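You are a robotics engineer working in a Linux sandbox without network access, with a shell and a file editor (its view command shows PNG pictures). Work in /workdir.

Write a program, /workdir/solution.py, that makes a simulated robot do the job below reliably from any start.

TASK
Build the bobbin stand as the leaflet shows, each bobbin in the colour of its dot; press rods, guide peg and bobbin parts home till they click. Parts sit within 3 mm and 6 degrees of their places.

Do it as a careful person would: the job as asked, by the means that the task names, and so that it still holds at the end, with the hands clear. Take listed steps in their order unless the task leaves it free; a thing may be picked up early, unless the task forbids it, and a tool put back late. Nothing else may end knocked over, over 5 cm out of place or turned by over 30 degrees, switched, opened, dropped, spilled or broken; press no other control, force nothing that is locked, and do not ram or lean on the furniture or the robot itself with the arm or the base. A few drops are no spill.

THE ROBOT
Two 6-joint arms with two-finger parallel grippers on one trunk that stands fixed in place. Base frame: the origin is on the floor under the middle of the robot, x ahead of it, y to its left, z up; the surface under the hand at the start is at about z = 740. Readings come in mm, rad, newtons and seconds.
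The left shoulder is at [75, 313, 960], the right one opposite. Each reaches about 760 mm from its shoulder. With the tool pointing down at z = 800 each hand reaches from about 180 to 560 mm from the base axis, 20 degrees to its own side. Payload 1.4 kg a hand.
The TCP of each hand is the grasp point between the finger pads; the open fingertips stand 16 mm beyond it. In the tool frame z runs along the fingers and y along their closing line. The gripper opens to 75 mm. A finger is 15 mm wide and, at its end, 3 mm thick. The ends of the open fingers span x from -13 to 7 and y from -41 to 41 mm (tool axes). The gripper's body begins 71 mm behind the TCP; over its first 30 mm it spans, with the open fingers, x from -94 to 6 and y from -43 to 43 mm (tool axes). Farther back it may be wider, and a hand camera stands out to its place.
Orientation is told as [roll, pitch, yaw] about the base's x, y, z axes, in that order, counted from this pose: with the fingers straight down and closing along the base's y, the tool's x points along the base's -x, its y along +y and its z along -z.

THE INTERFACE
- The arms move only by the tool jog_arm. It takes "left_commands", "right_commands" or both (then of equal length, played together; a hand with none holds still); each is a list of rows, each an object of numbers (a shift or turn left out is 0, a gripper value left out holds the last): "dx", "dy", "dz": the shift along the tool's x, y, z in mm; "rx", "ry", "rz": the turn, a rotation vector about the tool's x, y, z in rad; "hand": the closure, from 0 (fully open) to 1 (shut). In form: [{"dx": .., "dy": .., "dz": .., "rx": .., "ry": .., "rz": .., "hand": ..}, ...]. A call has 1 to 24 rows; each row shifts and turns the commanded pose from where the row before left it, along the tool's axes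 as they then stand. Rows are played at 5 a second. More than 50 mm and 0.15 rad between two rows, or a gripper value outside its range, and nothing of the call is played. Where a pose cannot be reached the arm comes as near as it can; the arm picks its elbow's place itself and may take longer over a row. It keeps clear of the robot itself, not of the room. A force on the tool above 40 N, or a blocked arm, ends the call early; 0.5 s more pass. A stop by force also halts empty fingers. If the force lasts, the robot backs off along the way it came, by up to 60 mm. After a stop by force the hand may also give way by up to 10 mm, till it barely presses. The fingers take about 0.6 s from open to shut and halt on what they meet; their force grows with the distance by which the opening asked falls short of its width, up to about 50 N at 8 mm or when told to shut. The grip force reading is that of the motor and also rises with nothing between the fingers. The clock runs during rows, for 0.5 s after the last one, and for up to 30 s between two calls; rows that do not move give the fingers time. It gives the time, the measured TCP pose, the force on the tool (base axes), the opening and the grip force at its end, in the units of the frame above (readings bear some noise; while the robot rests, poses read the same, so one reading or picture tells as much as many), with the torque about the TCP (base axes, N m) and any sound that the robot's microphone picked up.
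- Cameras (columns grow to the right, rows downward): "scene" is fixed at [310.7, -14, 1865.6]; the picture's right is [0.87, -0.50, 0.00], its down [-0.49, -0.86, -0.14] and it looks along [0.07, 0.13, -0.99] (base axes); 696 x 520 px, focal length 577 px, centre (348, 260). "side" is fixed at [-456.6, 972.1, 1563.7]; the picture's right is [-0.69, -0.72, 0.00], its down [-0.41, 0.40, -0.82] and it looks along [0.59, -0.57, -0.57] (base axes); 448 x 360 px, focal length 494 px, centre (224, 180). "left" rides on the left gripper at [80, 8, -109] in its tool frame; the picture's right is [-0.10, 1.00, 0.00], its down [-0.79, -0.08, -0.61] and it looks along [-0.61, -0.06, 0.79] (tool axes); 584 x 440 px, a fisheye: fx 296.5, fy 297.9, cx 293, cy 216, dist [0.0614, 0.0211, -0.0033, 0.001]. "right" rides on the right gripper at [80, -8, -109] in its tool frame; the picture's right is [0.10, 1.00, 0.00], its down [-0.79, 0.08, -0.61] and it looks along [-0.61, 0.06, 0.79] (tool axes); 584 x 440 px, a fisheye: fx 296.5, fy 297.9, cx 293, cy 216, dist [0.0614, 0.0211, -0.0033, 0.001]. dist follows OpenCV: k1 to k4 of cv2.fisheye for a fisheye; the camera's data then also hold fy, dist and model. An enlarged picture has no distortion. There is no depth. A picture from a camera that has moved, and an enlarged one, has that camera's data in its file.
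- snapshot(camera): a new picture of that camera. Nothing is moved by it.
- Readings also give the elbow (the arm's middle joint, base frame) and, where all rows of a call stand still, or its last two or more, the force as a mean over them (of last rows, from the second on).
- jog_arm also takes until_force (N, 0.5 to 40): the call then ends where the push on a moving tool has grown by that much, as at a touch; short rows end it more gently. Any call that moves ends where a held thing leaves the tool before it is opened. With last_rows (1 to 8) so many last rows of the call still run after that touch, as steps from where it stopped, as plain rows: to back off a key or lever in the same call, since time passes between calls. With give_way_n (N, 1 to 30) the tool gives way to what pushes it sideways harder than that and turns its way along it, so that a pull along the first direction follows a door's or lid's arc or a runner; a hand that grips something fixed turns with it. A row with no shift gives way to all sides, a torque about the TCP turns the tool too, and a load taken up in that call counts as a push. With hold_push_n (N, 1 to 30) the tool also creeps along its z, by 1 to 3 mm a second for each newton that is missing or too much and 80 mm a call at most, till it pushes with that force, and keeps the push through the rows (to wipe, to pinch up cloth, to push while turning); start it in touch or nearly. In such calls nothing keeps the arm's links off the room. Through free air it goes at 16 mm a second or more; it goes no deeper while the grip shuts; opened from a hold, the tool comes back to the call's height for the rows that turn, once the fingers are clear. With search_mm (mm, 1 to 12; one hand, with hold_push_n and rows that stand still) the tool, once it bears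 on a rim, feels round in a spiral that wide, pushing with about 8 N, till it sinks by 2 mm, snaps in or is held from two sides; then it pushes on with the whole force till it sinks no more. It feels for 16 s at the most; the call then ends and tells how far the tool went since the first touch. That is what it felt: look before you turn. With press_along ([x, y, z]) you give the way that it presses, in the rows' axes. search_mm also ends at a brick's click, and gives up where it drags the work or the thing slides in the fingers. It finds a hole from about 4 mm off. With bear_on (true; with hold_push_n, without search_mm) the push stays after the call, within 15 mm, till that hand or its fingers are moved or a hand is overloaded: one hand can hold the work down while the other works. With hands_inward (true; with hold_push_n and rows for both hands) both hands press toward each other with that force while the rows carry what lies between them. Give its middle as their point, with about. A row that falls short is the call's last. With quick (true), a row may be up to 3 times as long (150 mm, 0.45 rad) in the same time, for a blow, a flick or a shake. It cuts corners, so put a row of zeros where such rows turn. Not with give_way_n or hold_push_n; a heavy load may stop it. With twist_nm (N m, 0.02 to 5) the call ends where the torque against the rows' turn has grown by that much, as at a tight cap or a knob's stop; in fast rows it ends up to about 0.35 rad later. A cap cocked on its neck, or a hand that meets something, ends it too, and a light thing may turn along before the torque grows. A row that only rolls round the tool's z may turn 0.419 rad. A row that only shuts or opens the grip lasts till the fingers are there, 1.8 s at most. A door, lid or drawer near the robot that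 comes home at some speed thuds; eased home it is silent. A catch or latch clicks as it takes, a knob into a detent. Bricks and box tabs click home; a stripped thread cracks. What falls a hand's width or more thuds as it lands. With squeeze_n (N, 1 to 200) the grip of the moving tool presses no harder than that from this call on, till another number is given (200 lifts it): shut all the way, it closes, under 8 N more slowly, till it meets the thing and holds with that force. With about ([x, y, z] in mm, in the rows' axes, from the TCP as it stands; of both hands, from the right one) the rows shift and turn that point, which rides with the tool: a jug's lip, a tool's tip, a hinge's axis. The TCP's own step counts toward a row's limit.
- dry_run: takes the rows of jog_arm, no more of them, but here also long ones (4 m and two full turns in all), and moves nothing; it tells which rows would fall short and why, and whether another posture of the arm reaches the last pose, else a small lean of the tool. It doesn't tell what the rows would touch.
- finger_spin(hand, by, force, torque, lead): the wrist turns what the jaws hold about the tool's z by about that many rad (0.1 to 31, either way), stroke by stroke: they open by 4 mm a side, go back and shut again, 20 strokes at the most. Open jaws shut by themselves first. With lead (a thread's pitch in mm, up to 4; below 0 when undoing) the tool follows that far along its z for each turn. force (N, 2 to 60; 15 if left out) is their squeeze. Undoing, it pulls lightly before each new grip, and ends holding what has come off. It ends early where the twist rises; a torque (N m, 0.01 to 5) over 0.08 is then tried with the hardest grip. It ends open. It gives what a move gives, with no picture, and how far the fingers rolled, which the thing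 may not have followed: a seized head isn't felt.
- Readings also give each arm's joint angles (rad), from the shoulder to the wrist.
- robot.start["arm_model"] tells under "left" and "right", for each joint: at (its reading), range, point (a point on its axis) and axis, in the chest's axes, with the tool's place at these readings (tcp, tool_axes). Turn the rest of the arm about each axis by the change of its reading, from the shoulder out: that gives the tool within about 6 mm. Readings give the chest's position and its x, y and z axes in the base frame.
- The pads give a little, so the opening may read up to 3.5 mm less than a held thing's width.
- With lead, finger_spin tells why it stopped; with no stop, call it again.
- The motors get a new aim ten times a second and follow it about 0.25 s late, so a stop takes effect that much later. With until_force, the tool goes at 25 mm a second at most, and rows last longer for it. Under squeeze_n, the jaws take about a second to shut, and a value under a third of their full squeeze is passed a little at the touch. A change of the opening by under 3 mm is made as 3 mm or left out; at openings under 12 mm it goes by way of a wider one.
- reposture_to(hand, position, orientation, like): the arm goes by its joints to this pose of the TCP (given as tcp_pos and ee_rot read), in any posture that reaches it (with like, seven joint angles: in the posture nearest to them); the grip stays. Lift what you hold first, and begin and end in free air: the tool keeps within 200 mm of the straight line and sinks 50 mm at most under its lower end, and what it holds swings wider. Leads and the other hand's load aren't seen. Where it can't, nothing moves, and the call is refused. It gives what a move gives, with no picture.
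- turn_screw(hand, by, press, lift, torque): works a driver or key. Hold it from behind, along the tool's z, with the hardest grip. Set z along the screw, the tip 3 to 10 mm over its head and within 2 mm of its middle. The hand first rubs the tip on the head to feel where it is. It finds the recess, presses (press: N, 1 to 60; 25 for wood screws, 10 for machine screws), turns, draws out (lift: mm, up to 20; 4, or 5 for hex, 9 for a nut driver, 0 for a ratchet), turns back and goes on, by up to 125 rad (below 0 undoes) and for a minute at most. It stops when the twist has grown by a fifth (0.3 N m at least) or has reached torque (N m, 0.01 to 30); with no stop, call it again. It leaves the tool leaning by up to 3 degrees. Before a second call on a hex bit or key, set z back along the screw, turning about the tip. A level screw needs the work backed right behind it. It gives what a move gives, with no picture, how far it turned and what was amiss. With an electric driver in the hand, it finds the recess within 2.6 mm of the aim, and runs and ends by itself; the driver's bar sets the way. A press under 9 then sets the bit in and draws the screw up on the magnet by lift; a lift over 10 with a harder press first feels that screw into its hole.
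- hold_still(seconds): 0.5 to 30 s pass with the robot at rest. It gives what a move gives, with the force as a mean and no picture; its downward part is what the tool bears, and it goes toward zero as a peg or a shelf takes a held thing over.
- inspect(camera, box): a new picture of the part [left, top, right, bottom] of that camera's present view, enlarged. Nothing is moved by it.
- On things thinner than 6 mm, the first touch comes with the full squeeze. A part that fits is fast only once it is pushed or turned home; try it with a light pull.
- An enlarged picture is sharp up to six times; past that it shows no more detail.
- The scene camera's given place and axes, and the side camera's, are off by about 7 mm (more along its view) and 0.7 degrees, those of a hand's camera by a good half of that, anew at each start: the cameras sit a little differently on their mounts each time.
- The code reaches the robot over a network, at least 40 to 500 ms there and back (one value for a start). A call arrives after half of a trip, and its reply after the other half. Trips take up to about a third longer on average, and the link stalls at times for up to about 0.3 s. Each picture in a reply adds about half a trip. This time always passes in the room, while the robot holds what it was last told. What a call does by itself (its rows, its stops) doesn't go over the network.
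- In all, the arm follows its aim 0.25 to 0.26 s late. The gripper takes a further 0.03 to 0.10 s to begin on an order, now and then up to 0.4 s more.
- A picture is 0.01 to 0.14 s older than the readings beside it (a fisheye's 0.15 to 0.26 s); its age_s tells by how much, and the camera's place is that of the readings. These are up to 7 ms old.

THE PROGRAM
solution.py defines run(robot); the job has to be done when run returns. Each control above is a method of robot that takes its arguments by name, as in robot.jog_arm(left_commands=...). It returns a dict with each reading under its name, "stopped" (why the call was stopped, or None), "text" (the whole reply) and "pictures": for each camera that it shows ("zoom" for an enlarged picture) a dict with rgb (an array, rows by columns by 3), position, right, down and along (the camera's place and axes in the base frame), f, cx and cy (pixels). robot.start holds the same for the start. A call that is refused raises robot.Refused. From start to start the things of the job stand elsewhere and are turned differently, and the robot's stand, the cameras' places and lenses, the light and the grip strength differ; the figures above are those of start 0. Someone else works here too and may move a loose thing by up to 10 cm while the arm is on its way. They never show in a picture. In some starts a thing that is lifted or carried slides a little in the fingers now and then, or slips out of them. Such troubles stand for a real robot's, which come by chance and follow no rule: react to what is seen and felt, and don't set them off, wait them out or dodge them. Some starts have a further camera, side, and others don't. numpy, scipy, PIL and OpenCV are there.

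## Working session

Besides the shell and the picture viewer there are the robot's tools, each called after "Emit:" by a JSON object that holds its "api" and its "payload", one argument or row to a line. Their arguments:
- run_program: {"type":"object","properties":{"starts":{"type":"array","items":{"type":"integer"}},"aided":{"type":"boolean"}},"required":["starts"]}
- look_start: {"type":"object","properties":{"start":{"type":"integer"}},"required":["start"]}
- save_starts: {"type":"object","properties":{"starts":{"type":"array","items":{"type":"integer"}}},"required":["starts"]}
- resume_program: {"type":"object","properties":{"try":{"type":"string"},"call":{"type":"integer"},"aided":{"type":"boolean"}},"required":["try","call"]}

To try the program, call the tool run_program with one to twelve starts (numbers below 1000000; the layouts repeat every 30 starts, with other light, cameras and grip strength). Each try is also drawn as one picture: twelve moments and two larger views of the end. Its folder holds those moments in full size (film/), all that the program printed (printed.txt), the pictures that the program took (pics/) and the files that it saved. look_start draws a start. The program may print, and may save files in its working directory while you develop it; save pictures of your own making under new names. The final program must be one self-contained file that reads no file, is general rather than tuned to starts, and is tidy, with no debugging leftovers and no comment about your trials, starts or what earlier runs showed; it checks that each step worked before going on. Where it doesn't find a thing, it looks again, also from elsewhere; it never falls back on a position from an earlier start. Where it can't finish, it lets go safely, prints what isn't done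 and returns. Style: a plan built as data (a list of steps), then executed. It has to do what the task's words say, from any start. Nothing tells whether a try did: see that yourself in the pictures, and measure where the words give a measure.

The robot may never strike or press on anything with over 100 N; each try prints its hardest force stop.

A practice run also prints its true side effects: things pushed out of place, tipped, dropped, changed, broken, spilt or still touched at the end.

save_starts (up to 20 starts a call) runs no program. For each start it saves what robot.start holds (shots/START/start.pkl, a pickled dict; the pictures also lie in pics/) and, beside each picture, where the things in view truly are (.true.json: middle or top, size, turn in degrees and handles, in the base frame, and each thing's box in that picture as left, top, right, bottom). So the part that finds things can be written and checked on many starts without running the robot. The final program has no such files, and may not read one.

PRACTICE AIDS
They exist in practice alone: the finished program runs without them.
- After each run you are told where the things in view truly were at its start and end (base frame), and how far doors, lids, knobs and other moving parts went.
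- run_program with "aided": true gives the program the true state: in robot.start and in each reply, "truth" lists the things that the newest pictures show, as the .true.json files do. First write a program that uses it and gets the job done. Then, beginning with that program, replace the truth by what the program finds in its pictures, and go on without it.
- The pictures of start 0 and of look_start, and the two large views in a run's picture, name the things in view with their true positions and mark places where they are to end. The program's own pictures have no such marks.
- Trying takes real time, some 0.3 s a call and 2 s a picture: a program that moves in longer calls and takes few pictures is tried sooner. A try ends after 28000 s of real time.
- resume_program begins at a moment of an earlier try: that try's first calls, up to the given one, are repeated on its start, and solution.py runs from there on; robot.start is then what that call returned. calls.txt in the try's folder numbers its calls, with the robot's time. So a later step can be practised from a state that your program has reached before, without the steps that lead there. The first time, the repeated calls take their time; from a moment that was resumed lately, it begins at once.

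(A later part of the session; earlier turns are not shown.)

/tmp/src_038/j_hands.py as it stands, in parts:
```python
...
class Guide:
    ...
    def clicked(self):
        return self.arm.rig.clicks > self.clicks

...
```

```bash
cd /workdir && ls && ls runs | tail -15 && wc -l src/*
```

```text
build.py
dev
lst.py
mont.py
pics
prof.sh
runs
shots
solution.py
src
start0
tr.sh
035_start0
036_start0
037_start0
038_start0
038_start1
038_start11
038_start13
038_start18
038_start19
038_start2
038_start3
038_start4
038_start5
038_start7
038_start9
   163 src/a_geometry.py
   179 src/b_shapes.py
   171 src/c_vision.py
    70 src/d_model.py
    91 src/e_room.py
   192 src/f_arm.py
   133 src/g_find.py
   181 src/h_plan.py
    20 src/hh_lies.py
   410 src/i_bench.py
   284 src/j_hands.py
   223 src/k_job.py
  2117 total
```

```bash
cd /workdir
cat src/a_geometry.py src/b_shapes.py
```

```text
"""Builds the bobbin stand. Lengths are in mm, angles in rad, poses are 4x4 matrices."""
import contextlib
import copy
import functools
import itertools
from collections import namedtuple

import cv2
import numpy as np
from scipy.spatial import ConvexHull
from scipy.spatial.distance import cdist
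from scipy.spatial.transform import Rotation

# ------------------------------------------------------------------ geometry

EX, EY, UP = np.eye(3)
TABLE, TRAY, PLANK_TOP = 740.0, 746.0, 770.0
norm = np.linalg.norm


def unit(v):
    v = np.asarray(v, float)
    return v / np.maximum(norm(v, axis=-1, keepdims=True), 1e-12)


def rot(vector):
    return cv2.Rodrigues(np.asarray(vector, float))[0]


def pose(rotation=np.eye(3), position=(0, 0, 0)):
    T = np.eye(4)
    T[:3, :3], T[:3, 3] = rotation, position
    return T


def shift(x, y, z):
    return pose(position=(x, y, z))


def flat(x, y, z, yaw):
    return pose(rot(UP * yaw), (x, y, z))


def inv(T):
    return pose(T[:3, :3].T, -T[:3, :3].T @ T[:3, 3])


def twist(v):
    return pose(rot(v[3:]), v[:3])


def untwist(T):
    return np.r_[T[:3, 3], Rotation.from_matrix(T[:3, :3]).as_rotvec()]


def apply(T, points):
    return np.asarray(points, float) @ T[:3, :3].T + T[:3, 3]


def orthogonal(matrix):
    u, _, v = np.linalg.svd(matrix)
    return u @ v


def angle(a, b):
    return np.arctan2(norm(np.cross(a, b)), np.dot(a, b))


def swing(a, b):
    """The smallest rotation that takes direction a to direction b."""
    return rot(unit(np.cross(a, b)) * angle(a, b))


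def heading(v):
    return np.arctan2(v[1], v[0])


def blend(A, B, part):
    turn = untwist(B @ inv(A))[3:]
    return pose(rot(turn * part) @ A[:3, :3], A[:3, 3] + (B[:3, 3] - A[:3, 3]) * part)


# ---------------------------------------------------------------- kinematics

SIDES = {"left": 1, "right": -1}
LOW = np.array([-2.583, -1.536, 0.035, -1.536, 0.035, -2.059])
HIGH = np.array([3.019, 2.059, 3.054, 1.536, 3.107, 2.059])
UPPER_ARM, FOREARM, KINK, WRIST, HAND, HAND_OFFSET = 264.0, 252.24, 0.24019, 74.0, 166.3, 44.0
STIFFNESS = np.array([80.0, 80, 80, 10, 10, 10])
FRICTION = np.array([1.8, 5.0, 2.5, 2.0, 2.2, 2.2]) / 1000
FINGERS_DOWN = np.diag([-1.0, 1.0, -1.0])


def column(side):
    return np.array([60.0, 300.0 * side, 960.0])


def chain(side, q):
    """Shoulder, elbow, forearm's end and wrist, the six joint axes, and the tool's pose."""
    out = np.array([np.cos(q[0]), -side * np.sin(q[0]), 0])
    across = np.array([-out[1], out[0], 0])
    pitch = q[1] + q[2] + q[3]
    upper, fore, link, hinge = (np.sin(a) * out + np.cos(a) * UP
                                for a in (q[1], q[1] + q[2] - KINK, pitch, pitch - np.pi / 2))
    points = column(side) + np.cumsum([20 * out, UPPER_ARM * upper, FOREARM * fore, WRIST * link], 0)
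    z = np.sin(q[4]) * link - side * np.cos(q[4]) * across
    y = np.sin(q[4]) * across + side * np.cos(q[4]) * link
    c, s = np.cos(q[5]), side * np.sin(q[5])
    x, y = -c * hinge - s * y, c * y - s * hinge
    axes = np.array([-side * UP, across, across, across, side * hinge, -side * z])
    return points, axes, pose(np.array([x, y, z]).T, points[3] + HAND * z + HAND_OFFSET * x)


def forward(side, q):
    return chain(side, q)[2]


def joints(side, T):
    """Joint angles for a tool pose or a stack of them; NaN where the arm is too short."""
    x, z = T[..., :3, 0], T[..., :3, 2]
    wrist = T[..., :3, 3] - HAND * z - HAND_OFFSET * x - column(side)
    turn = np.arctan2(wrist[..., 1], wrist[..., 0])
    c, s = np.cos(turn), np.sin(turn)
    z_out, z_across = z[..., 0] * c + z[..., 1] * s, z[..., 1] * c - z[..., 0] * s
    x_out, x_across = x[..., 0] * c + x[..., 1] * s, x[..., 1] * c - x[..., 0] * s
    pitch = np.arctan2(z_out, z[..., 2]) % (2 * np.pi)
    level = np.hypot(z_out, z[..., 2])
    roll = np.arctan2(-side * x_across, level * (x_out * np.cos(pitch) - x[..., 2] * np.sin(pitch)))
    r = np.hypot(wrist[..., 0], wrist[..., 1]) - 20 - WRIST * np.sin(pitch)
    h = wrist[..., 2] - WRIST * np.cos(pitch)
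    cosine = (r * r + h * h - UPPER_ARM ** 2 - FOREARM ** 2) / (2 * UPPER_ARM * FOREARM)
    bend = np.arccos(np.where(np.abs(cosine) < 1, cosine, np.nan))
    lift = np.arctan2(r, h) - np.arctan2(FOREARM * np.sin(bend), UPPER_ARM + FOREARM * np.cos(bend))
    return np.stack([-side * turn, lift, bend + KINK, pitch - lift - bend - KINK,
                     np.arctan2(level, -side * z_across), roll], -1)


def leeway(q):
    """How far (rad) a posture is from the joints' ends and from the stretched elbow."""
    room = np.minimum(np.minimum(q - LOW, HIGH - q).min(-1), q[..., 2] - KINK - 0.2)
    return np.nan_to_num(room, nan=-1.0)


def weight_torques(side, q):
    """The torque (N m) that the links' weight puts on each joint."""
    (shoulder, elbow, fore, wrist), axes, T = chain(side, q)
    centres = np.array([(shoulder + elbow) / 2, (elbow + fore) / 2, (fore + wrist) / 2,
                        wrist + 20 * T[:3, 2], wrist + 70 * T[:3, 2] + 8 * T[:3, 0]])
    masses = np.triu(np.tile([1.3, 1.0, 0.45, 0.4, 0.7], (5, 1)))
    levers = masses @ centres - masses.sum(1)[:, None] * [shoulder, elbow, fore, wrist, wrist]
    return np.r_[0, 0.00981 * (levers[:, 0] * axes[1:, 1] - levers[:, 1] * axes[1:, 0])]


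def push_torques(side, q, point, force):
    """The torque (N m) in each joint with which a point of the tool exerts a force (N)."""
    (shoulder, elbow, fore, wrist), axes, T = chain(side, q)
    pivots = np.array([column(side), shoulder, elbow, fore, wrist, wrist])
    return (axes * np.cross(apply(T, point) - pivots, force)).sum(1) / 1000


def tool_pose(position, yaw, tilt):
    """Fingers down, leaning by tilt toward the heading yaw; the camera rides behind them."""
    return pose(rot(UP * yaw) @ rot(-EY * tilt) @ FINGERS_DOWN, position)


# -------------------------------------------------------------------- shapes

class Shape:
    """A solid made of convex pieces, with the edges that a camera can see of it."""

    def __init__(self):
        self.pieces, self.rings, self.lines, self.flanks, self.creases = [], [], [], [], []

    def hull(self, corners):
        corners = np.asarray(corners, float)
        bounds = np.r_[np.c_[np.eye(3), -corners.max(0)], np.c_[-np.eye(3), corners.min(0)]]
        self.pieces.append((np.unique(np.r_[ConvexHull(corners).equations, bounds].round(6), axis=0), corners))
        return self

    def box(self, low, high, edges=True):
        corners = np.array(list(itertools.product(*zip(low, high))), float)
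        if edges:
            self.lines += [(a, b) for a, b in itertools.combinations(corners, 2) if (a != b).sum() == 1]
        return self.hull(corners)

    def frame(self, x, y, z):
        corners = np.array([(-x, -y, z), (x, -y, z), (x, y, z), (-x, y, z)], float)
        self.lines += list(zip(corners, np.roll(corners, 1, 0)))
        return self

    def turned(self, *profile):
        """Adds a convex piece of revolution about z, given by (radius, height) from below."""
        self.flanks += list(zip(profile, profile[1:]))
        self.creases += list(zip(profile, profile[1:], profile[2:]))
        return self.hull(np.vstack([circle((0, 0, z), r, 20)[0] for r, z in profile]))

    def circles(self, *rings, at=(0, 0)):
        self.rings += [(np.array([*at, z], float), r) for r, z in rings]
        return self

    def edges(self, eye, step):
        """Points and tangents along all edges and along the outline as seen from eye."""
        found = [circle(c, r, max(12, int(2 * np.pi * r / step))) for c, r in self.rings]
        for below, (r, z), above in self.creases:
            if not any(c[2] == z and radius == r for c, radius in self.rings):
                points, tangents = circle(UP * z, r, max(12, int(2 * np.pi * r / step)))
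                out, up = points[:, :2] @ eye[:2] / r - r, eye[2] - z
                turning = np.prod([out * (z1 - z) - up * (r1 - r) for r1, z1 in (below, above)], 0) > 0
                found.append((points[turning], tangents[turning]))
        lines = list(self.lines)
        for (r0, z0), (r1, z1) in self.flanks:
            cosine = (r0 + (r1 - r0) / (z1 - z0) * (eye[2] - z0)) / max(norm(eye[:2]), 1e-6)
            if abs(cosine) < 1 and z1 - z0 > 1.5:
                for a in heading(eye) + np.arccos(cosine) * np.array([-1, 1]):
                    lines.append([np.array([r * np.cos(a), r * np.sin(a), z]) for r, z in ((r0, z0), (r1, z1))])
        for a, b in lines:
            n = max(2, int(norm(b - a) / step))
            found.append((a + np.outer((np.arange(n) + 0.5) / n, b - a), np.tile(unit(b - a), (n, 1))))
        return tuple(np.vstack(part) for part in zip(*found))

    def hides(self, eye, points, grow=0.0):
        """Which of the points lie behind the solid as seen from eye."""
        hidden = np.zeros(len(points), bool)
        rays = points - eye
        for planes, _ in self.pieces:
            outside, slope = planes[:, :3] @ eye + planes[:, 3] - grow, rays @ planes[:, :3].T
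            meet = -outside / np.where(np.abs(slope) < 1e-9, 1e-9, slope)
            enter = np.where(slope < 0, meet, 0).max(1)
            hidden |= enter < np.minimum(np.where(slope < 0, 1, meet).min(1), 1)
        return hidden

    def gap(self, points, enough):
        """A lower bound of the distance to the nearest of the points, or enough if that is less."""
        for planes, corners in self.pieces:
            near = points[((points > corners.min(0) - enough) & (points < corners.max(0) + enough)).all(1)]
            if len(near):
                enough = min(enough, (near @ planes[:, :3].T + planes[:, 3]).max(1).min())
        return enough

    def corners(self):
        return np.vstack([corners for _, corners in self.pieces])

    def skin(self):
        """Points all over the surface, a few millimetres apart."""
        step = np.clip(np.ptp(self.corners, axis=0).max() / 50, 4, 7)
        points = []
        for _, corners in self.pieces:
            for face in corners[ConvexHull(corners).simplices]:
                n = int(norm(face - np.roll(face, 1, 0), axis=1).max() / (0.6 * step)) + 1
                shares = np.array([(i, j, n - i - j) for i in range(n + 1) for j in range(n + 1 - i)]) / n
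                points.append(shares @ face)
        points = np.vstack(points)
        return points[np.unique(np.floor(points / step + 0.5), axis=0, return_index=True)[1]]


def circle(centre, radius, n):
    a = np.arange(n) * 2 * np.pi / n
    out = np.c_[np.cos(a), np.sin(a), 0 * a]
    return centre + radius * out, np.cross(UP, out)


ROD_HOLES = [np.array([x, 16.0, 0]) for x in (-88, 0, 88)]
DOTS = [np.array([x, -40.0, 0.5]) for x in (-88, 0, 88)]
PEG_HOLE = np.array([44.0, -40.0, 0])


def plank_shape():
    shape = Shape().box((-135, -60, -30), (135, 60, 0), edges=False).frame(135, 60, 0)
    shape.lines += [(np.array([x, y, -26.0]), np.array([x, y, -1.0])) for x in (-135, 135) for y in (-60, 60)]
    shape.circles((5.1, 0), at=PEG_HOLE[:2])
    for hole, dot in zip(ROD_HOLES, DOTS):
        shape.circles((4.6, 0), at=hole[:2]).circles((9, dot[2]), at=dot[:2])
    return shape


def disc(shape):
    return shape.turned((29, 10), (30, 11), (30, 17), (29, 18)).circles((30, 11), (30, 17), (29, 18))


def tray_shape():
    shape = Shape()
    for s in (1, -1):
        shape.box(*np.sort([(s * 125, -170, 0), (s * 130, 170, 12)], 0), edges=False)
        shape.box(*np.sort([(-130, s * 165, 0), (130, s * 170, 12)], 0), edges=False)
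    return shape.frame(130, 170, 12).frame(125, 165, 12)


def finger_pieces(shape, sign=1, half=0.0):
    """Adds one finger, its outline given as x, z and the y of its inner and outer faces."""
    tip, neck = [(7, 16, 0, 3), (-4, 16, 0, 3)], [(7, -10, 0.5, 7.3), (-29, -10, 1, 7.3)]
    waist = [(7, -36, 1, 18), (-56, -36, 2, 14)]
    heel = [(7, -50, 1.5, 24), (-94, -52, 2, 22), (7, -64, 2, 24), (-94, -64, 2, 24)]
    for outline in (tip + neck, neck + waist, waist + heel):
        shape.hull([(x, sign * (half + y), z) for x, z, *faces in outline for y in faces])
    return shape


def hand_body():
    return Shape().box((-94, -48, -98), (8, 48, -64), edges=False).box((-88, -31, -195), (-13, 31, -98), edges=False)


def palm_shape():
    """The gripper's body and motor, and the camera on its stalk."""
    cube = np.array(list(itertools.product((-13, 13), (-21, 21), (-13, 13))))
    return hand_body().box((-14, -12, -125), (75, 12, -113)).hull(cube @ rot(EY * 0.657) + (86, 0, -122))


@functools.lru_cache(None)
def gripper_shape(width):
    """What a gripper at an opening hides from a camera."""
    return finger_pieces(finger_pieces(hand_body(), 1, width / 2), -1, width / 2)


def finger_outline(width):
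    """The edges of the fingers that stand against the background in their own camera's picture."""
    shape = Shape()
    lines = [((-6, -0.15, 14), (-37.9, 1.56, -20)), ((7, 3.3, 14), (7, 7.04, -7)), ((7, 8.38, -13), (7, 21.84, -45)),
             ((6.3, 0.3, 16), (6.3, 2.3, 16)), ((5, 0.23, 16), (-3, 0.23, 16))]
    shape.lines = [(np.array(line) + (0, width / 2, 0)) * (1, sign, 1) for line in lines for sign in (1, -1)]
    return shape


FINGER, PALM = finger_pieces(Shape()), palm_shape()
PLANK = plank_shape()
DISC_TRAY = tray_shape()
CORE_TRAY = tray_shape().box((-92, 106, 6), (92, 134, 30))
RACK_HOLES = [np.array([x, 120.0, 6]) for x in (-80, -30, 20, 80)]
STAND = Shape().box((20, -435, 800), (165, 435, 897)).box((-90, -45, 897), (10, 45, 1300))
STAND.box((15, 255, 897), (110, 345, 1000)).box((15, -345, 897), (110, -255, 1000))
LEAFLET = Shape().hull([(x, y, z) for x, z in ((0, 0), (150, 260), (200, 0)) for y in (-210, 210)])
RAIL = Shape().box((-105, -11, 0), (105, 11, 20))
ROD = Shape().turned((3, 0), (4, 1), (4, 147), (3, 148)).circles((3, 0), (3, 148))
PEG = (Shape().turned((3.2, 0), (4.4, 1.4), (4.4, 12.9)).turned((8.9, 12.9), (8.9, 27), (5.4, 38.9))
       .turned((5.4, 38.9), (8.9, 51.4), (8.9, 56.5), (7.3, 59.3), (4, 60.7), (1, 61)).circles((3.2, 0), (4.4, 1.4), (8.9, 12.9)))
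WHORL = (disc(Shape()).turned((20, 0), (20, 4), (17, 10)).turned((7.8, 18), (7.8, 26.8), (6.6, 28))
         .circles((20, 0), (7.8, 18), (7.8, 26.8), (5, 28)))
END = (disc(Shape()).turned((6.6, 0), (7.8, 1.2), (7.8, 10)).turned((12.2, 18), (12.2, 29), (11.2, 30))
       .circles((6.6, 0), (12.2, 18), (12.2, 29), (5.4, 30)))
CORE = (Shape().turned((11.5, 0), (12, 0.5), (12, 69.5), (11.5, 70)).turned((15.9, 8), (16.55, 8.7), (16.55, 61.3), (15.9, 62))
        .circles((12, 0.5), (8.6, 0), (15.9, 8), (15.9, 62), (12, 69.5), (8.6, 70)))
```

```bash
cd /workdir && cat src/c_vision.py src/d_model.py src/e_room.py
```

```text
# -------------------------------------------------------------------- vision

class View:
    """A picture with its lens, the pose of its camera, and the hands that may hide things in it."""

    def __init__(self, picture, camera=None, hands=(), mat=None):
        self.rgb = picture["rgb"].astype(np.float32)
        self.light = (self.rgb / 255) ** 2.2
        self.size = np.array(self.rgb.shape[1::-1])
        told = pose(orthogonal(np.array([picture[k] for k in ("right", "down", "along")]).T), picture["position"])
        self.camera = told if camera is None else camera
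        self.fisheye = picture.get("dist")
        self.focal = np.array([picture["f"], picture.get("fy", picture["f"])])
        self.centre = np.array([picture["cx"], picture["cy"]]) - (0.5 if self.fisheye is None else 0.7)
        self.riders, self.mat = [(hand.shape, inv(self.camera) @ hand.pose) for hand in hands], mat

    @property
    def hands(self):
        return [Body(shape, self.camera @ at) for shape, at in self.riders]

    def project(self, points, camera=None):
        X = apply(inv(self.camera if camera is None else camera), points)
        if self.fisheye is None:
            return self.centre + self.focal * X[..., :2] / np.maximum(X[..., 2:], 1e-3)
        r = np.maximum(norm(X[..., :2], axis=-1, keepdims=True), 1e-9)
        off = np.arctan2(r, X[..., 2:])
        return self.centre + self.focal * X[..., :2] * off * np.polyval([*self.fisheye[::-1], 1], off ** 2) / r

    def shows(self, pixels, border=3):
        return ((pixels > border) & (pixels < self.size - 1 - border)).all(-1)

    def sample(self, image, pixels):
        grid = np.asarray(pixels, np.float32).reshape(-1, 2)
        rows = np.resize(grid, (len(grid) // 1024 + 1, 1024, 2))
        values = cv2.remap(image, rows, None, cv2.INTER_LINEAR, borderMode=cv2.BORDER_REPLICATE)
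        return values.reshape((-1,) + image.shape[2:])[:len(grid)].reshape(pixels.shape[:-1] + image.shape[2:])

    def contrast(self, pixels, normals, reach):
        """The strength of edges along each normal, in half pixels from -reach to reach."""
        along = np.arange(-reach - 0.75, reach + 1, 0.5)
        line = pixels[:, None] + along[:, None] * normals[:, None]
        tangents = (normals[:, ::-1] * [1, -1])[:, None]
        light = sum(self.sample(self.light, line + k * tangents) for k in (-2, -1, 0, 1, 2)) / 5
        level = cv2.blur(light.max(-1), (12, 1))[:, 1:-2]
        return norm(light[:, 3:] - light[:, :-3], axis=-1) * 77 / (level + 0.01) ** 0.545


class Body:
    """A shape at a pose. spread is how far it may be off, as a covariance about pivot."""

    def __init__(self, shape, at, spread=None, pivot=(0, 0, 0)):
        self.shape, self.pose, self.spread, self.pivot = shape, at, spread, np.asarray(pivot, float)
        self.match = self.seen = 0.0

    def hides(self, eye, points, grow):
        back = inv(self.pose)
        return self.shape.hides(apply(back, eye), apply(back, points), grow)


def spread(mm, degrees, axes=np.eye(3)):
    both = np.kron(np.eye(2), axes)
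    return both @ np.diag(np.r_[np.ones(3) * mm, np.radians(np.ones(3) * degrees)] ** 2) @ both.T


FIXED = spread(0, 0)


def visible_edges(view, body, others):
    """The body's edge points in sight: places, pixels, normals, and normal pixels per mm."""
    eye = view.camera[:3, 3]
    local_eye = apply(inv(body.pose), eye)
    step = np.clip(7 * norm(local_eye) / view.focal[0], 1.2, 6)
    points, tangents = body.shape.edges(local_eye, step)
    keep = ~body.shape.hides(local_eye, points, -0.15)
    points, tangents = apply(body.pose, points[keep]), tangents[keep] @ body.pose[:3, :3].T
    keep = view.shows(view.project(points)) & (norm(np.cross(tangents, unit(points - eye)), axis=1) > 0.15)
    for other in (*view.hands, *others):
        if other is not body and keep.any():
            keep[keep] = ~other.hides(eye, points[keep], 0.3)
    points, tangents = points[keep], tangents[keep]
    pixels = view.project(points)
    slopes = np.stack([view.project(points + 0.01 * e) - pixels for e in np.eye(3)], -1) / 0.01
    normals = unit(np.einsum("nij,nj->ni", slopes, tangents))[:, ::-1] * [1, -1]
    return points, pixels, normals, np.einsum("ni,nij->nj", normals, slopes)


def edge_peaks(strength):
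    """Sub-pixel places of the peaks in each row of strength, and their weights (0 elsewhere)."""
    a, b, c = strength[:, :-2], strength[:, 1:-1], strength[:, 2:]
    places = (np.arange(b.shape[1]) - (b.shape[1] - 1) / 2) / 2
    places = places + 0.25 * np.clip((a - c) / np.minimum(a - 2 * b + c, -1e-6), -1, 1)
    nearby = cv2.dilate(b, np.ones((1, 17)))
    return places, ((b >= a) & (b > c)) * b ** 2 / (b ** 2 + 7.0 ** 2) * np.sqrt(b / (nearby + 1e-6))


def best_guess(slopes, weights, mean, covariance, rng):
    """A random search, narrowing step by step, for the shift that lays most points on edges."""
    prior, middle, rows = np.linalg.inv(covariance), (weights.shape[1] - 1) / 2, np.arange(len(slopes))
    centres, scatter = mean[None], covariance
    for _ in range(7):
        width = np.clip(0.5 * np.sqrt(np.median(np.einsum("ni,ij,nj->n", slopes, scatter, slopes))), 1, 12)
        kernel = np.exp(-0.5 * (np.arange(-int(2 * width), int(2 * width) + 1) / width) ** 2)
        padded = np.pad(weights, ((0, 0), (len(kernel) // 2,) * 2))
        score = np.max([k * padded[:, i:i + weights.shape[1]] for i, k in enumerate(kernel)], 0)
        tries = rng.multivariate_normal(0 * mean, scatter, 1200) + centres[rng.integers(len(centres), size=1200)]
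        index = np.clip(np.rint(2 * tries @ slopes.T + middle).astype(int), 0, weights.shape[1] - 1)
        merit = score[rows, index].sum(1) - 0.7 * np.einsum("ni,ij,nj->n", tries - mean, prior, tries - mean)
        centres = tries[np.argsort(-merit)[:40]]
        scatter = 0.15 * np.cov(centres.T) + 0.15 * scatter
    return centres[0]


def align(views, bodies, loose=(), reaches=(12, 4, 2, 2), search=False):
    """Moves the bodies that have a spread until their edges lie on those in the pictures.

    Bodies without a spread only hide things, and FIXED ones serve as landmarks. loose lists
    (views, spread) of cameras that may move too. Sets each body's match (the share of its edges
    that were found) and its covariance.
    """
    shown = sorted((b for b in bodies if b.spread is not None), key=lambda b: b.spread is FIXED)
    free = [b for b in shown if b.spread is not FIXED]
    spreads = [b.spread for b in free] + [s for _, s in loose]
    n = 6 * len(spreads)
    covariance, total = np.zeros((n, n)), np.zeros(n)
    for i, s in enumerate(spreads):
        covariance[6 * i:6 * i + 6, 6 * i:6 * i + 6] = s
    prior = np.linalg.inv(covariance)
    for stage, reach in enumerate(reaches):
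        pivots = [apply(b.pose, b.pivot) for b in free] + [group[0].camera[:3, 3] for group, _ in loose]
        slopes, strength, owner = [], [], []
        for view, (i, body) in itertools.product(views, enumerate(shown)):
            points, pixels, normals, gain = visible_edges(view, body, bodies)
            if len(points):
                block = np.zeros((len(points), n))
                movers = [(i, 1)] * (i < len(free)) + [(len(free) + k, -1) for k, (group, _) in enumerate(loose) if view in group]
                for k, sign in movers:
                    block[:, 6 * k:6 * k + 6] = sign * np.c_[gain, np.cross(points - pivots[k], gain)]
                slopes.append(block)
                strength.append(view.contrast(pixels, normals, reach))
                owner += [i] * len(points)
        if len(owner) < 12:
            for body in shown:
                body.match = body.seen = 0.0
            return
        slopes, owner = np.vstack(slopes), np.array(owner)
        places, weights = edge_peaks(np.vstack(strength))
        x, rows, widths = np.zeros(n), np.arange(len(owner)), np.geomspace(reach / 1.5, max(reach / 8, 0.4), 6)
        if search and stage == 0:
            thin = slice(None, None, len(owner) // 400 + 1)
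            x = best_guess(slopes[thin], weights[thin], -total, covariance, np.random.default_rng(0))
            widths = (2, 1.5, 1)
        for width in widths:
            like = weights / (1 + ((places - (slopes @ x)[:, None]) / width) ** 2) ** 2
            pick = like.argmax(1)
            w = 0.3 * like[rows, pick] / width ** 2
            information = slopes.T @ (slopes * w[:, None]) + prior
            x = np.linalg.solve(information, slopes.T @ (w * places[rows, pick]) - prior @ total)
        total += x
        moves = [shift(*p) @ twist(v) @ shift(*-p) for p, v in zip(pivots, x.reshape(-1, 6))]
        for body, move in zip(free, moves):
            body.pose = move @ body.pose
        for (group, _), move in zip(loose, moves[len(free):]):
            for view in group:
                view.camera = move @ view.camera
    hit = (np.abs(places[rows, pick] - slopes @ x) < 1.0) & (weights[rows, pick] > 0.3)
    for i, body in enumerate(shown):
        body.seen = (owner == i).sum()
        body.match = hit[owner == i].sum() / max(body.seen, 1)
        body.covariance = np.linalg.inv(information)[6 * i:6 * i + 6, 6 * i:6 * i + 6]


# --------------------------------------------------------------- calibration

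class ArmModel:
    """Where a tool truly is for given joint readings, learned from looks at the plank.

    The unknowns are the errors of the arm's base and of the hand, the joints' zero errors,
    their sag under the links' weight, and the play of the first joint.
    """

    SCALE = np.r_[[15] * 3, [0.015] * 3, [3] * 3, [0.01] * 3, [0.025] * 6,
                  [0.0005, 0.001, 0.003, 0.006, 0.002], 0.001]
    USUAL = np.r_[8, 0, 0, 0, -0.012, 0, [0] * 9, 0.03, 0, 0, [0.0005, 0.0007, 0.007, 0.012, 0], -0.0015]
    TYPICAL = np.array([0, 0.5, 1.7, 0.5, 1.57, 0])

    def __init__(self, side, mount):
        self.side, self.mount, self.looks = side, mount, []
        self.adopt(np.zeros(len(self.SCALE)))

    def adopt(self, errors):
        self.errors, self.values = errors, self.USUAL + errors * self.SCALE
        self.base = shift(*column(self.side)) @ twist(self.values[:6]) @ shift(*-column(self.side))
        self.hand, self.sag = twist(self.values[6:12]), np.r_[0, self.values[18:23]]
        self.usual = self.offsets(self.TYPICAL)

    def offsets(self, q, way=0.0):
        return self.values[12:18] + self.sag * weight_torques(self.side, q) + np.r_[self.values[23] * way, np.zeros(5)]

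    def tool(self, q, way=0.0):
        return self.base @ forward(self.side, q + self.offsets(q, way)) @ self.hand

    def links(self, q):
        """Points along the axis of the upper arm, and along those of the forearm and wrist."""
        shoulder, elbow, fore, wrist = apply(self.base, chain(self.side, q + self.usual)[0])
        return np.linspace(shoulder, elbow, 9), np.r_[np.linspace(elbow, fore, 9), np.linspace(fore, wrist, 3)]

    def rough(self, T):
        """The joint readings for a true pose or a stack of them, with the usual sag."""
        return joints(self.side, inv(self.base) @ T @ inv(self.hand)) - self.usual

    def readings(self, T, way=0.0):
        """The joint readings at which the tool truly has the pose T."""
        q = self.rough(T)
        true = q + self.usual
        for _ in range(3):
            q = true - self.offsets(q, way)
        return q

    def learn(self, q, way, camera, plank):
        """Adds a look in which the plank, seen from the pose camera, was aligned as the body plank."""
        back = np.kron(np.eye(2), plank.pose[:3, :3].T)
        noise = back @ (plank.covariance + spread(0.4, 0.1)) @ back.T
        self.looks.append((q, way, inv(camera) @ plank.pose, np.linalg.cholesky(np.linalg.inv(noise)).T))

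    def misfits(self, plank, errors):
        self.adopt(errors)
        return np.array([weight @ untwist(inv(plank) @ self.tool(q, way) @ self.mount @ seen)
                         for q, way, seen, weight in self.looks])

    def solve(self, plank):
        errors = self.errors
        for _ in range(3):
            misfit = self.misfits(plank, errors)
            trust = np.repeat(1 / np.sqrt(1 + (misfit ** 2).sum(1) / 25), 6)
            slopes = np.array([(self.misfits(plank, errors + 1e-4 * e) - misfit).ravel() * trust / 1e-4
                               for e in np.eye(len(errors))])
            information = slopes @ slopes.T + np.eye(len(errors))
            errors = errors - np.linalg.solve(information, slopes @ (misfit.ravel() * trust) + errors)
        return norm(self.misfits(plank, errors), axis=1)


# ---------------------------------------------------------------- collisions

LINK_RADIUS = 42.0
BALL = LINK_RADIUS * unit([v for v in itertools.product((-1, 0, 1), repeat=3) if any(v)])
Load = namedtuple("Load", "shape pose")


def fingers(points, width):
    """Points of one finger, on both fingers at an opening."""
    return np.vstack([(points + (0, width / 2, 0)) * (1, sign, 1) for sign in (1, -1)])


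def room_around(points, T, links, width, load, enough, least=0.0):
    """The room (mm) between points and an arm with its load, beyond the safety margins; told between least and enough."""
    local = apply(inv(T), points[norm(points - apply(T, (-10, 0, -90)), axis=1) < 150 + enough])
    room = PALM.gap(local, enough + 4) - 4
    local[:, 1] = np.abs(local[:, 1]) - width / 2
    room = FINGER.gap(local, room + 1) - 1
    reach = LINK_RADIUS + 8 + enough
    near = points[((points > links.min(0) - reach) & (points < links.max(0) + reach)).all(1)]
    if room >= least and len(near):
        room = min(room, cdist(near, links).min() - LINK_RADIUS - 8)
    if room >= least and load:
        room = load.shape.gap(apply(inv(T @ load.pose), points), room)
    return room


class Clutter:
    """All that an arm must not touch: points on things, the floor, the walls, and by a wide berth the other arm."""

    def __init__(self, points, walls, floor, other, berth):
        self.points, self.walls, self.floor, self.other, self.berth = points, walls, floor, other, berth

    def slack(self, model, T, width, load=None, enough=8.0, least=0.0, graze=0.0):
        """The room (mm) left around the arm, told between least and enough.

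        The fingertips are taken to be graze mm farther from the floor than they are.
        """
        q = model.rough(T)
        if leeway(q) < -0.1:
            return -100.0
        upper, links = model.links(q)
        tips, palm = apply(T, fingers(FINGER.corners, width)), apply(T, PALM.corners)
        sideways = np.r_[tips[:, 1], palm[:, 1], links[:, 1] - LINK_RADIUS, links[:, 1] + LINK_RADIUS]
        slack = min(enough, tips[:, 2].min() + graze - self.floor, palm[:, 2].min() - self.floor - 4,
                    sideways.min() - self.walls[0], self.walls[1] - sideways.max(),
                    PALM.gap(apply(inv(T), upper), 99) - LINK_RADIUS - 5)
        if load:
            slack = min(slack, apply(T @ load.pose, load.shape.corners)[:, 2].min() - self.floor)
        for points, berth in ((self.other, self.berth), (self.points, 0)):
            if slack >= least and len(points):
                slack = room_around(points, T, links, width, load, slack + berth, least + berth) - berth
        return slack

    def route(self, model, start, goal, width, load, margin):
        """Postures from start to goal that keep margin mm of slack, or None."""
        ends = [model.tool(q) for q in (start, goal)]
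        spare = [self.slack(model, T, width, load, margin, -50) for T in ends]

        def clear(a, b):
            path = between(model.side, a, b, 12, 0.06)
            for i in sorted(range(len(path)), key=lambda i: i % 5):
                T = model.tool(path[i])
                need = min(margin, *(s - 1 + 0.1 * norm(T[:3, 3] - end[:3, 3]) for s, end in zip(spare, ends)))
                if self.slack(model, T, width, load, margin, need) < need - 1e-6:
                    return False
            return True

        if clear(start, goal):
            return [start, goal]
        rng = np.random.default_rng(0)
        for scatter in np.linspace(0, 1, 80):
            stops = []
            for T in ends:
                away = rng.uniform(40, 200) * UP - rng.uniform(0, 100) * T[:3, 2] + scatter * rng.normal(0, 60, 3)
                stops.append(model.rough(shift(*away) @ T) + scatter * rng.normal(0, 0.15, 6))
            for via in ([stops[0]], [stops[1]], stops):
                path = [start, *via, goal]
                if leeway(np.array(via)).min() > 0.05 and all(clear(a, b) for a, b in zip(path, path[1:])):
                    return path
        return None


def between(side, a, b, mm, turn):
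    """Postures after a up to b, evenly spaced, in steps of the tool under mm and turn."""
    tools = [forward(side, q) for q in np.linspace(a, b, 7)]
    steps = np.array([untwist(inv(A) @ B) for A, B in zip(tools, tools[1:])])
    count = int(6 * max(norm(steps[:, :3], axis=1).max() / mm, norm(steps[:, 3:], axis=1).max() / turn)) + 1
    return np.linspace(a, b, count + 1)[1:]
```

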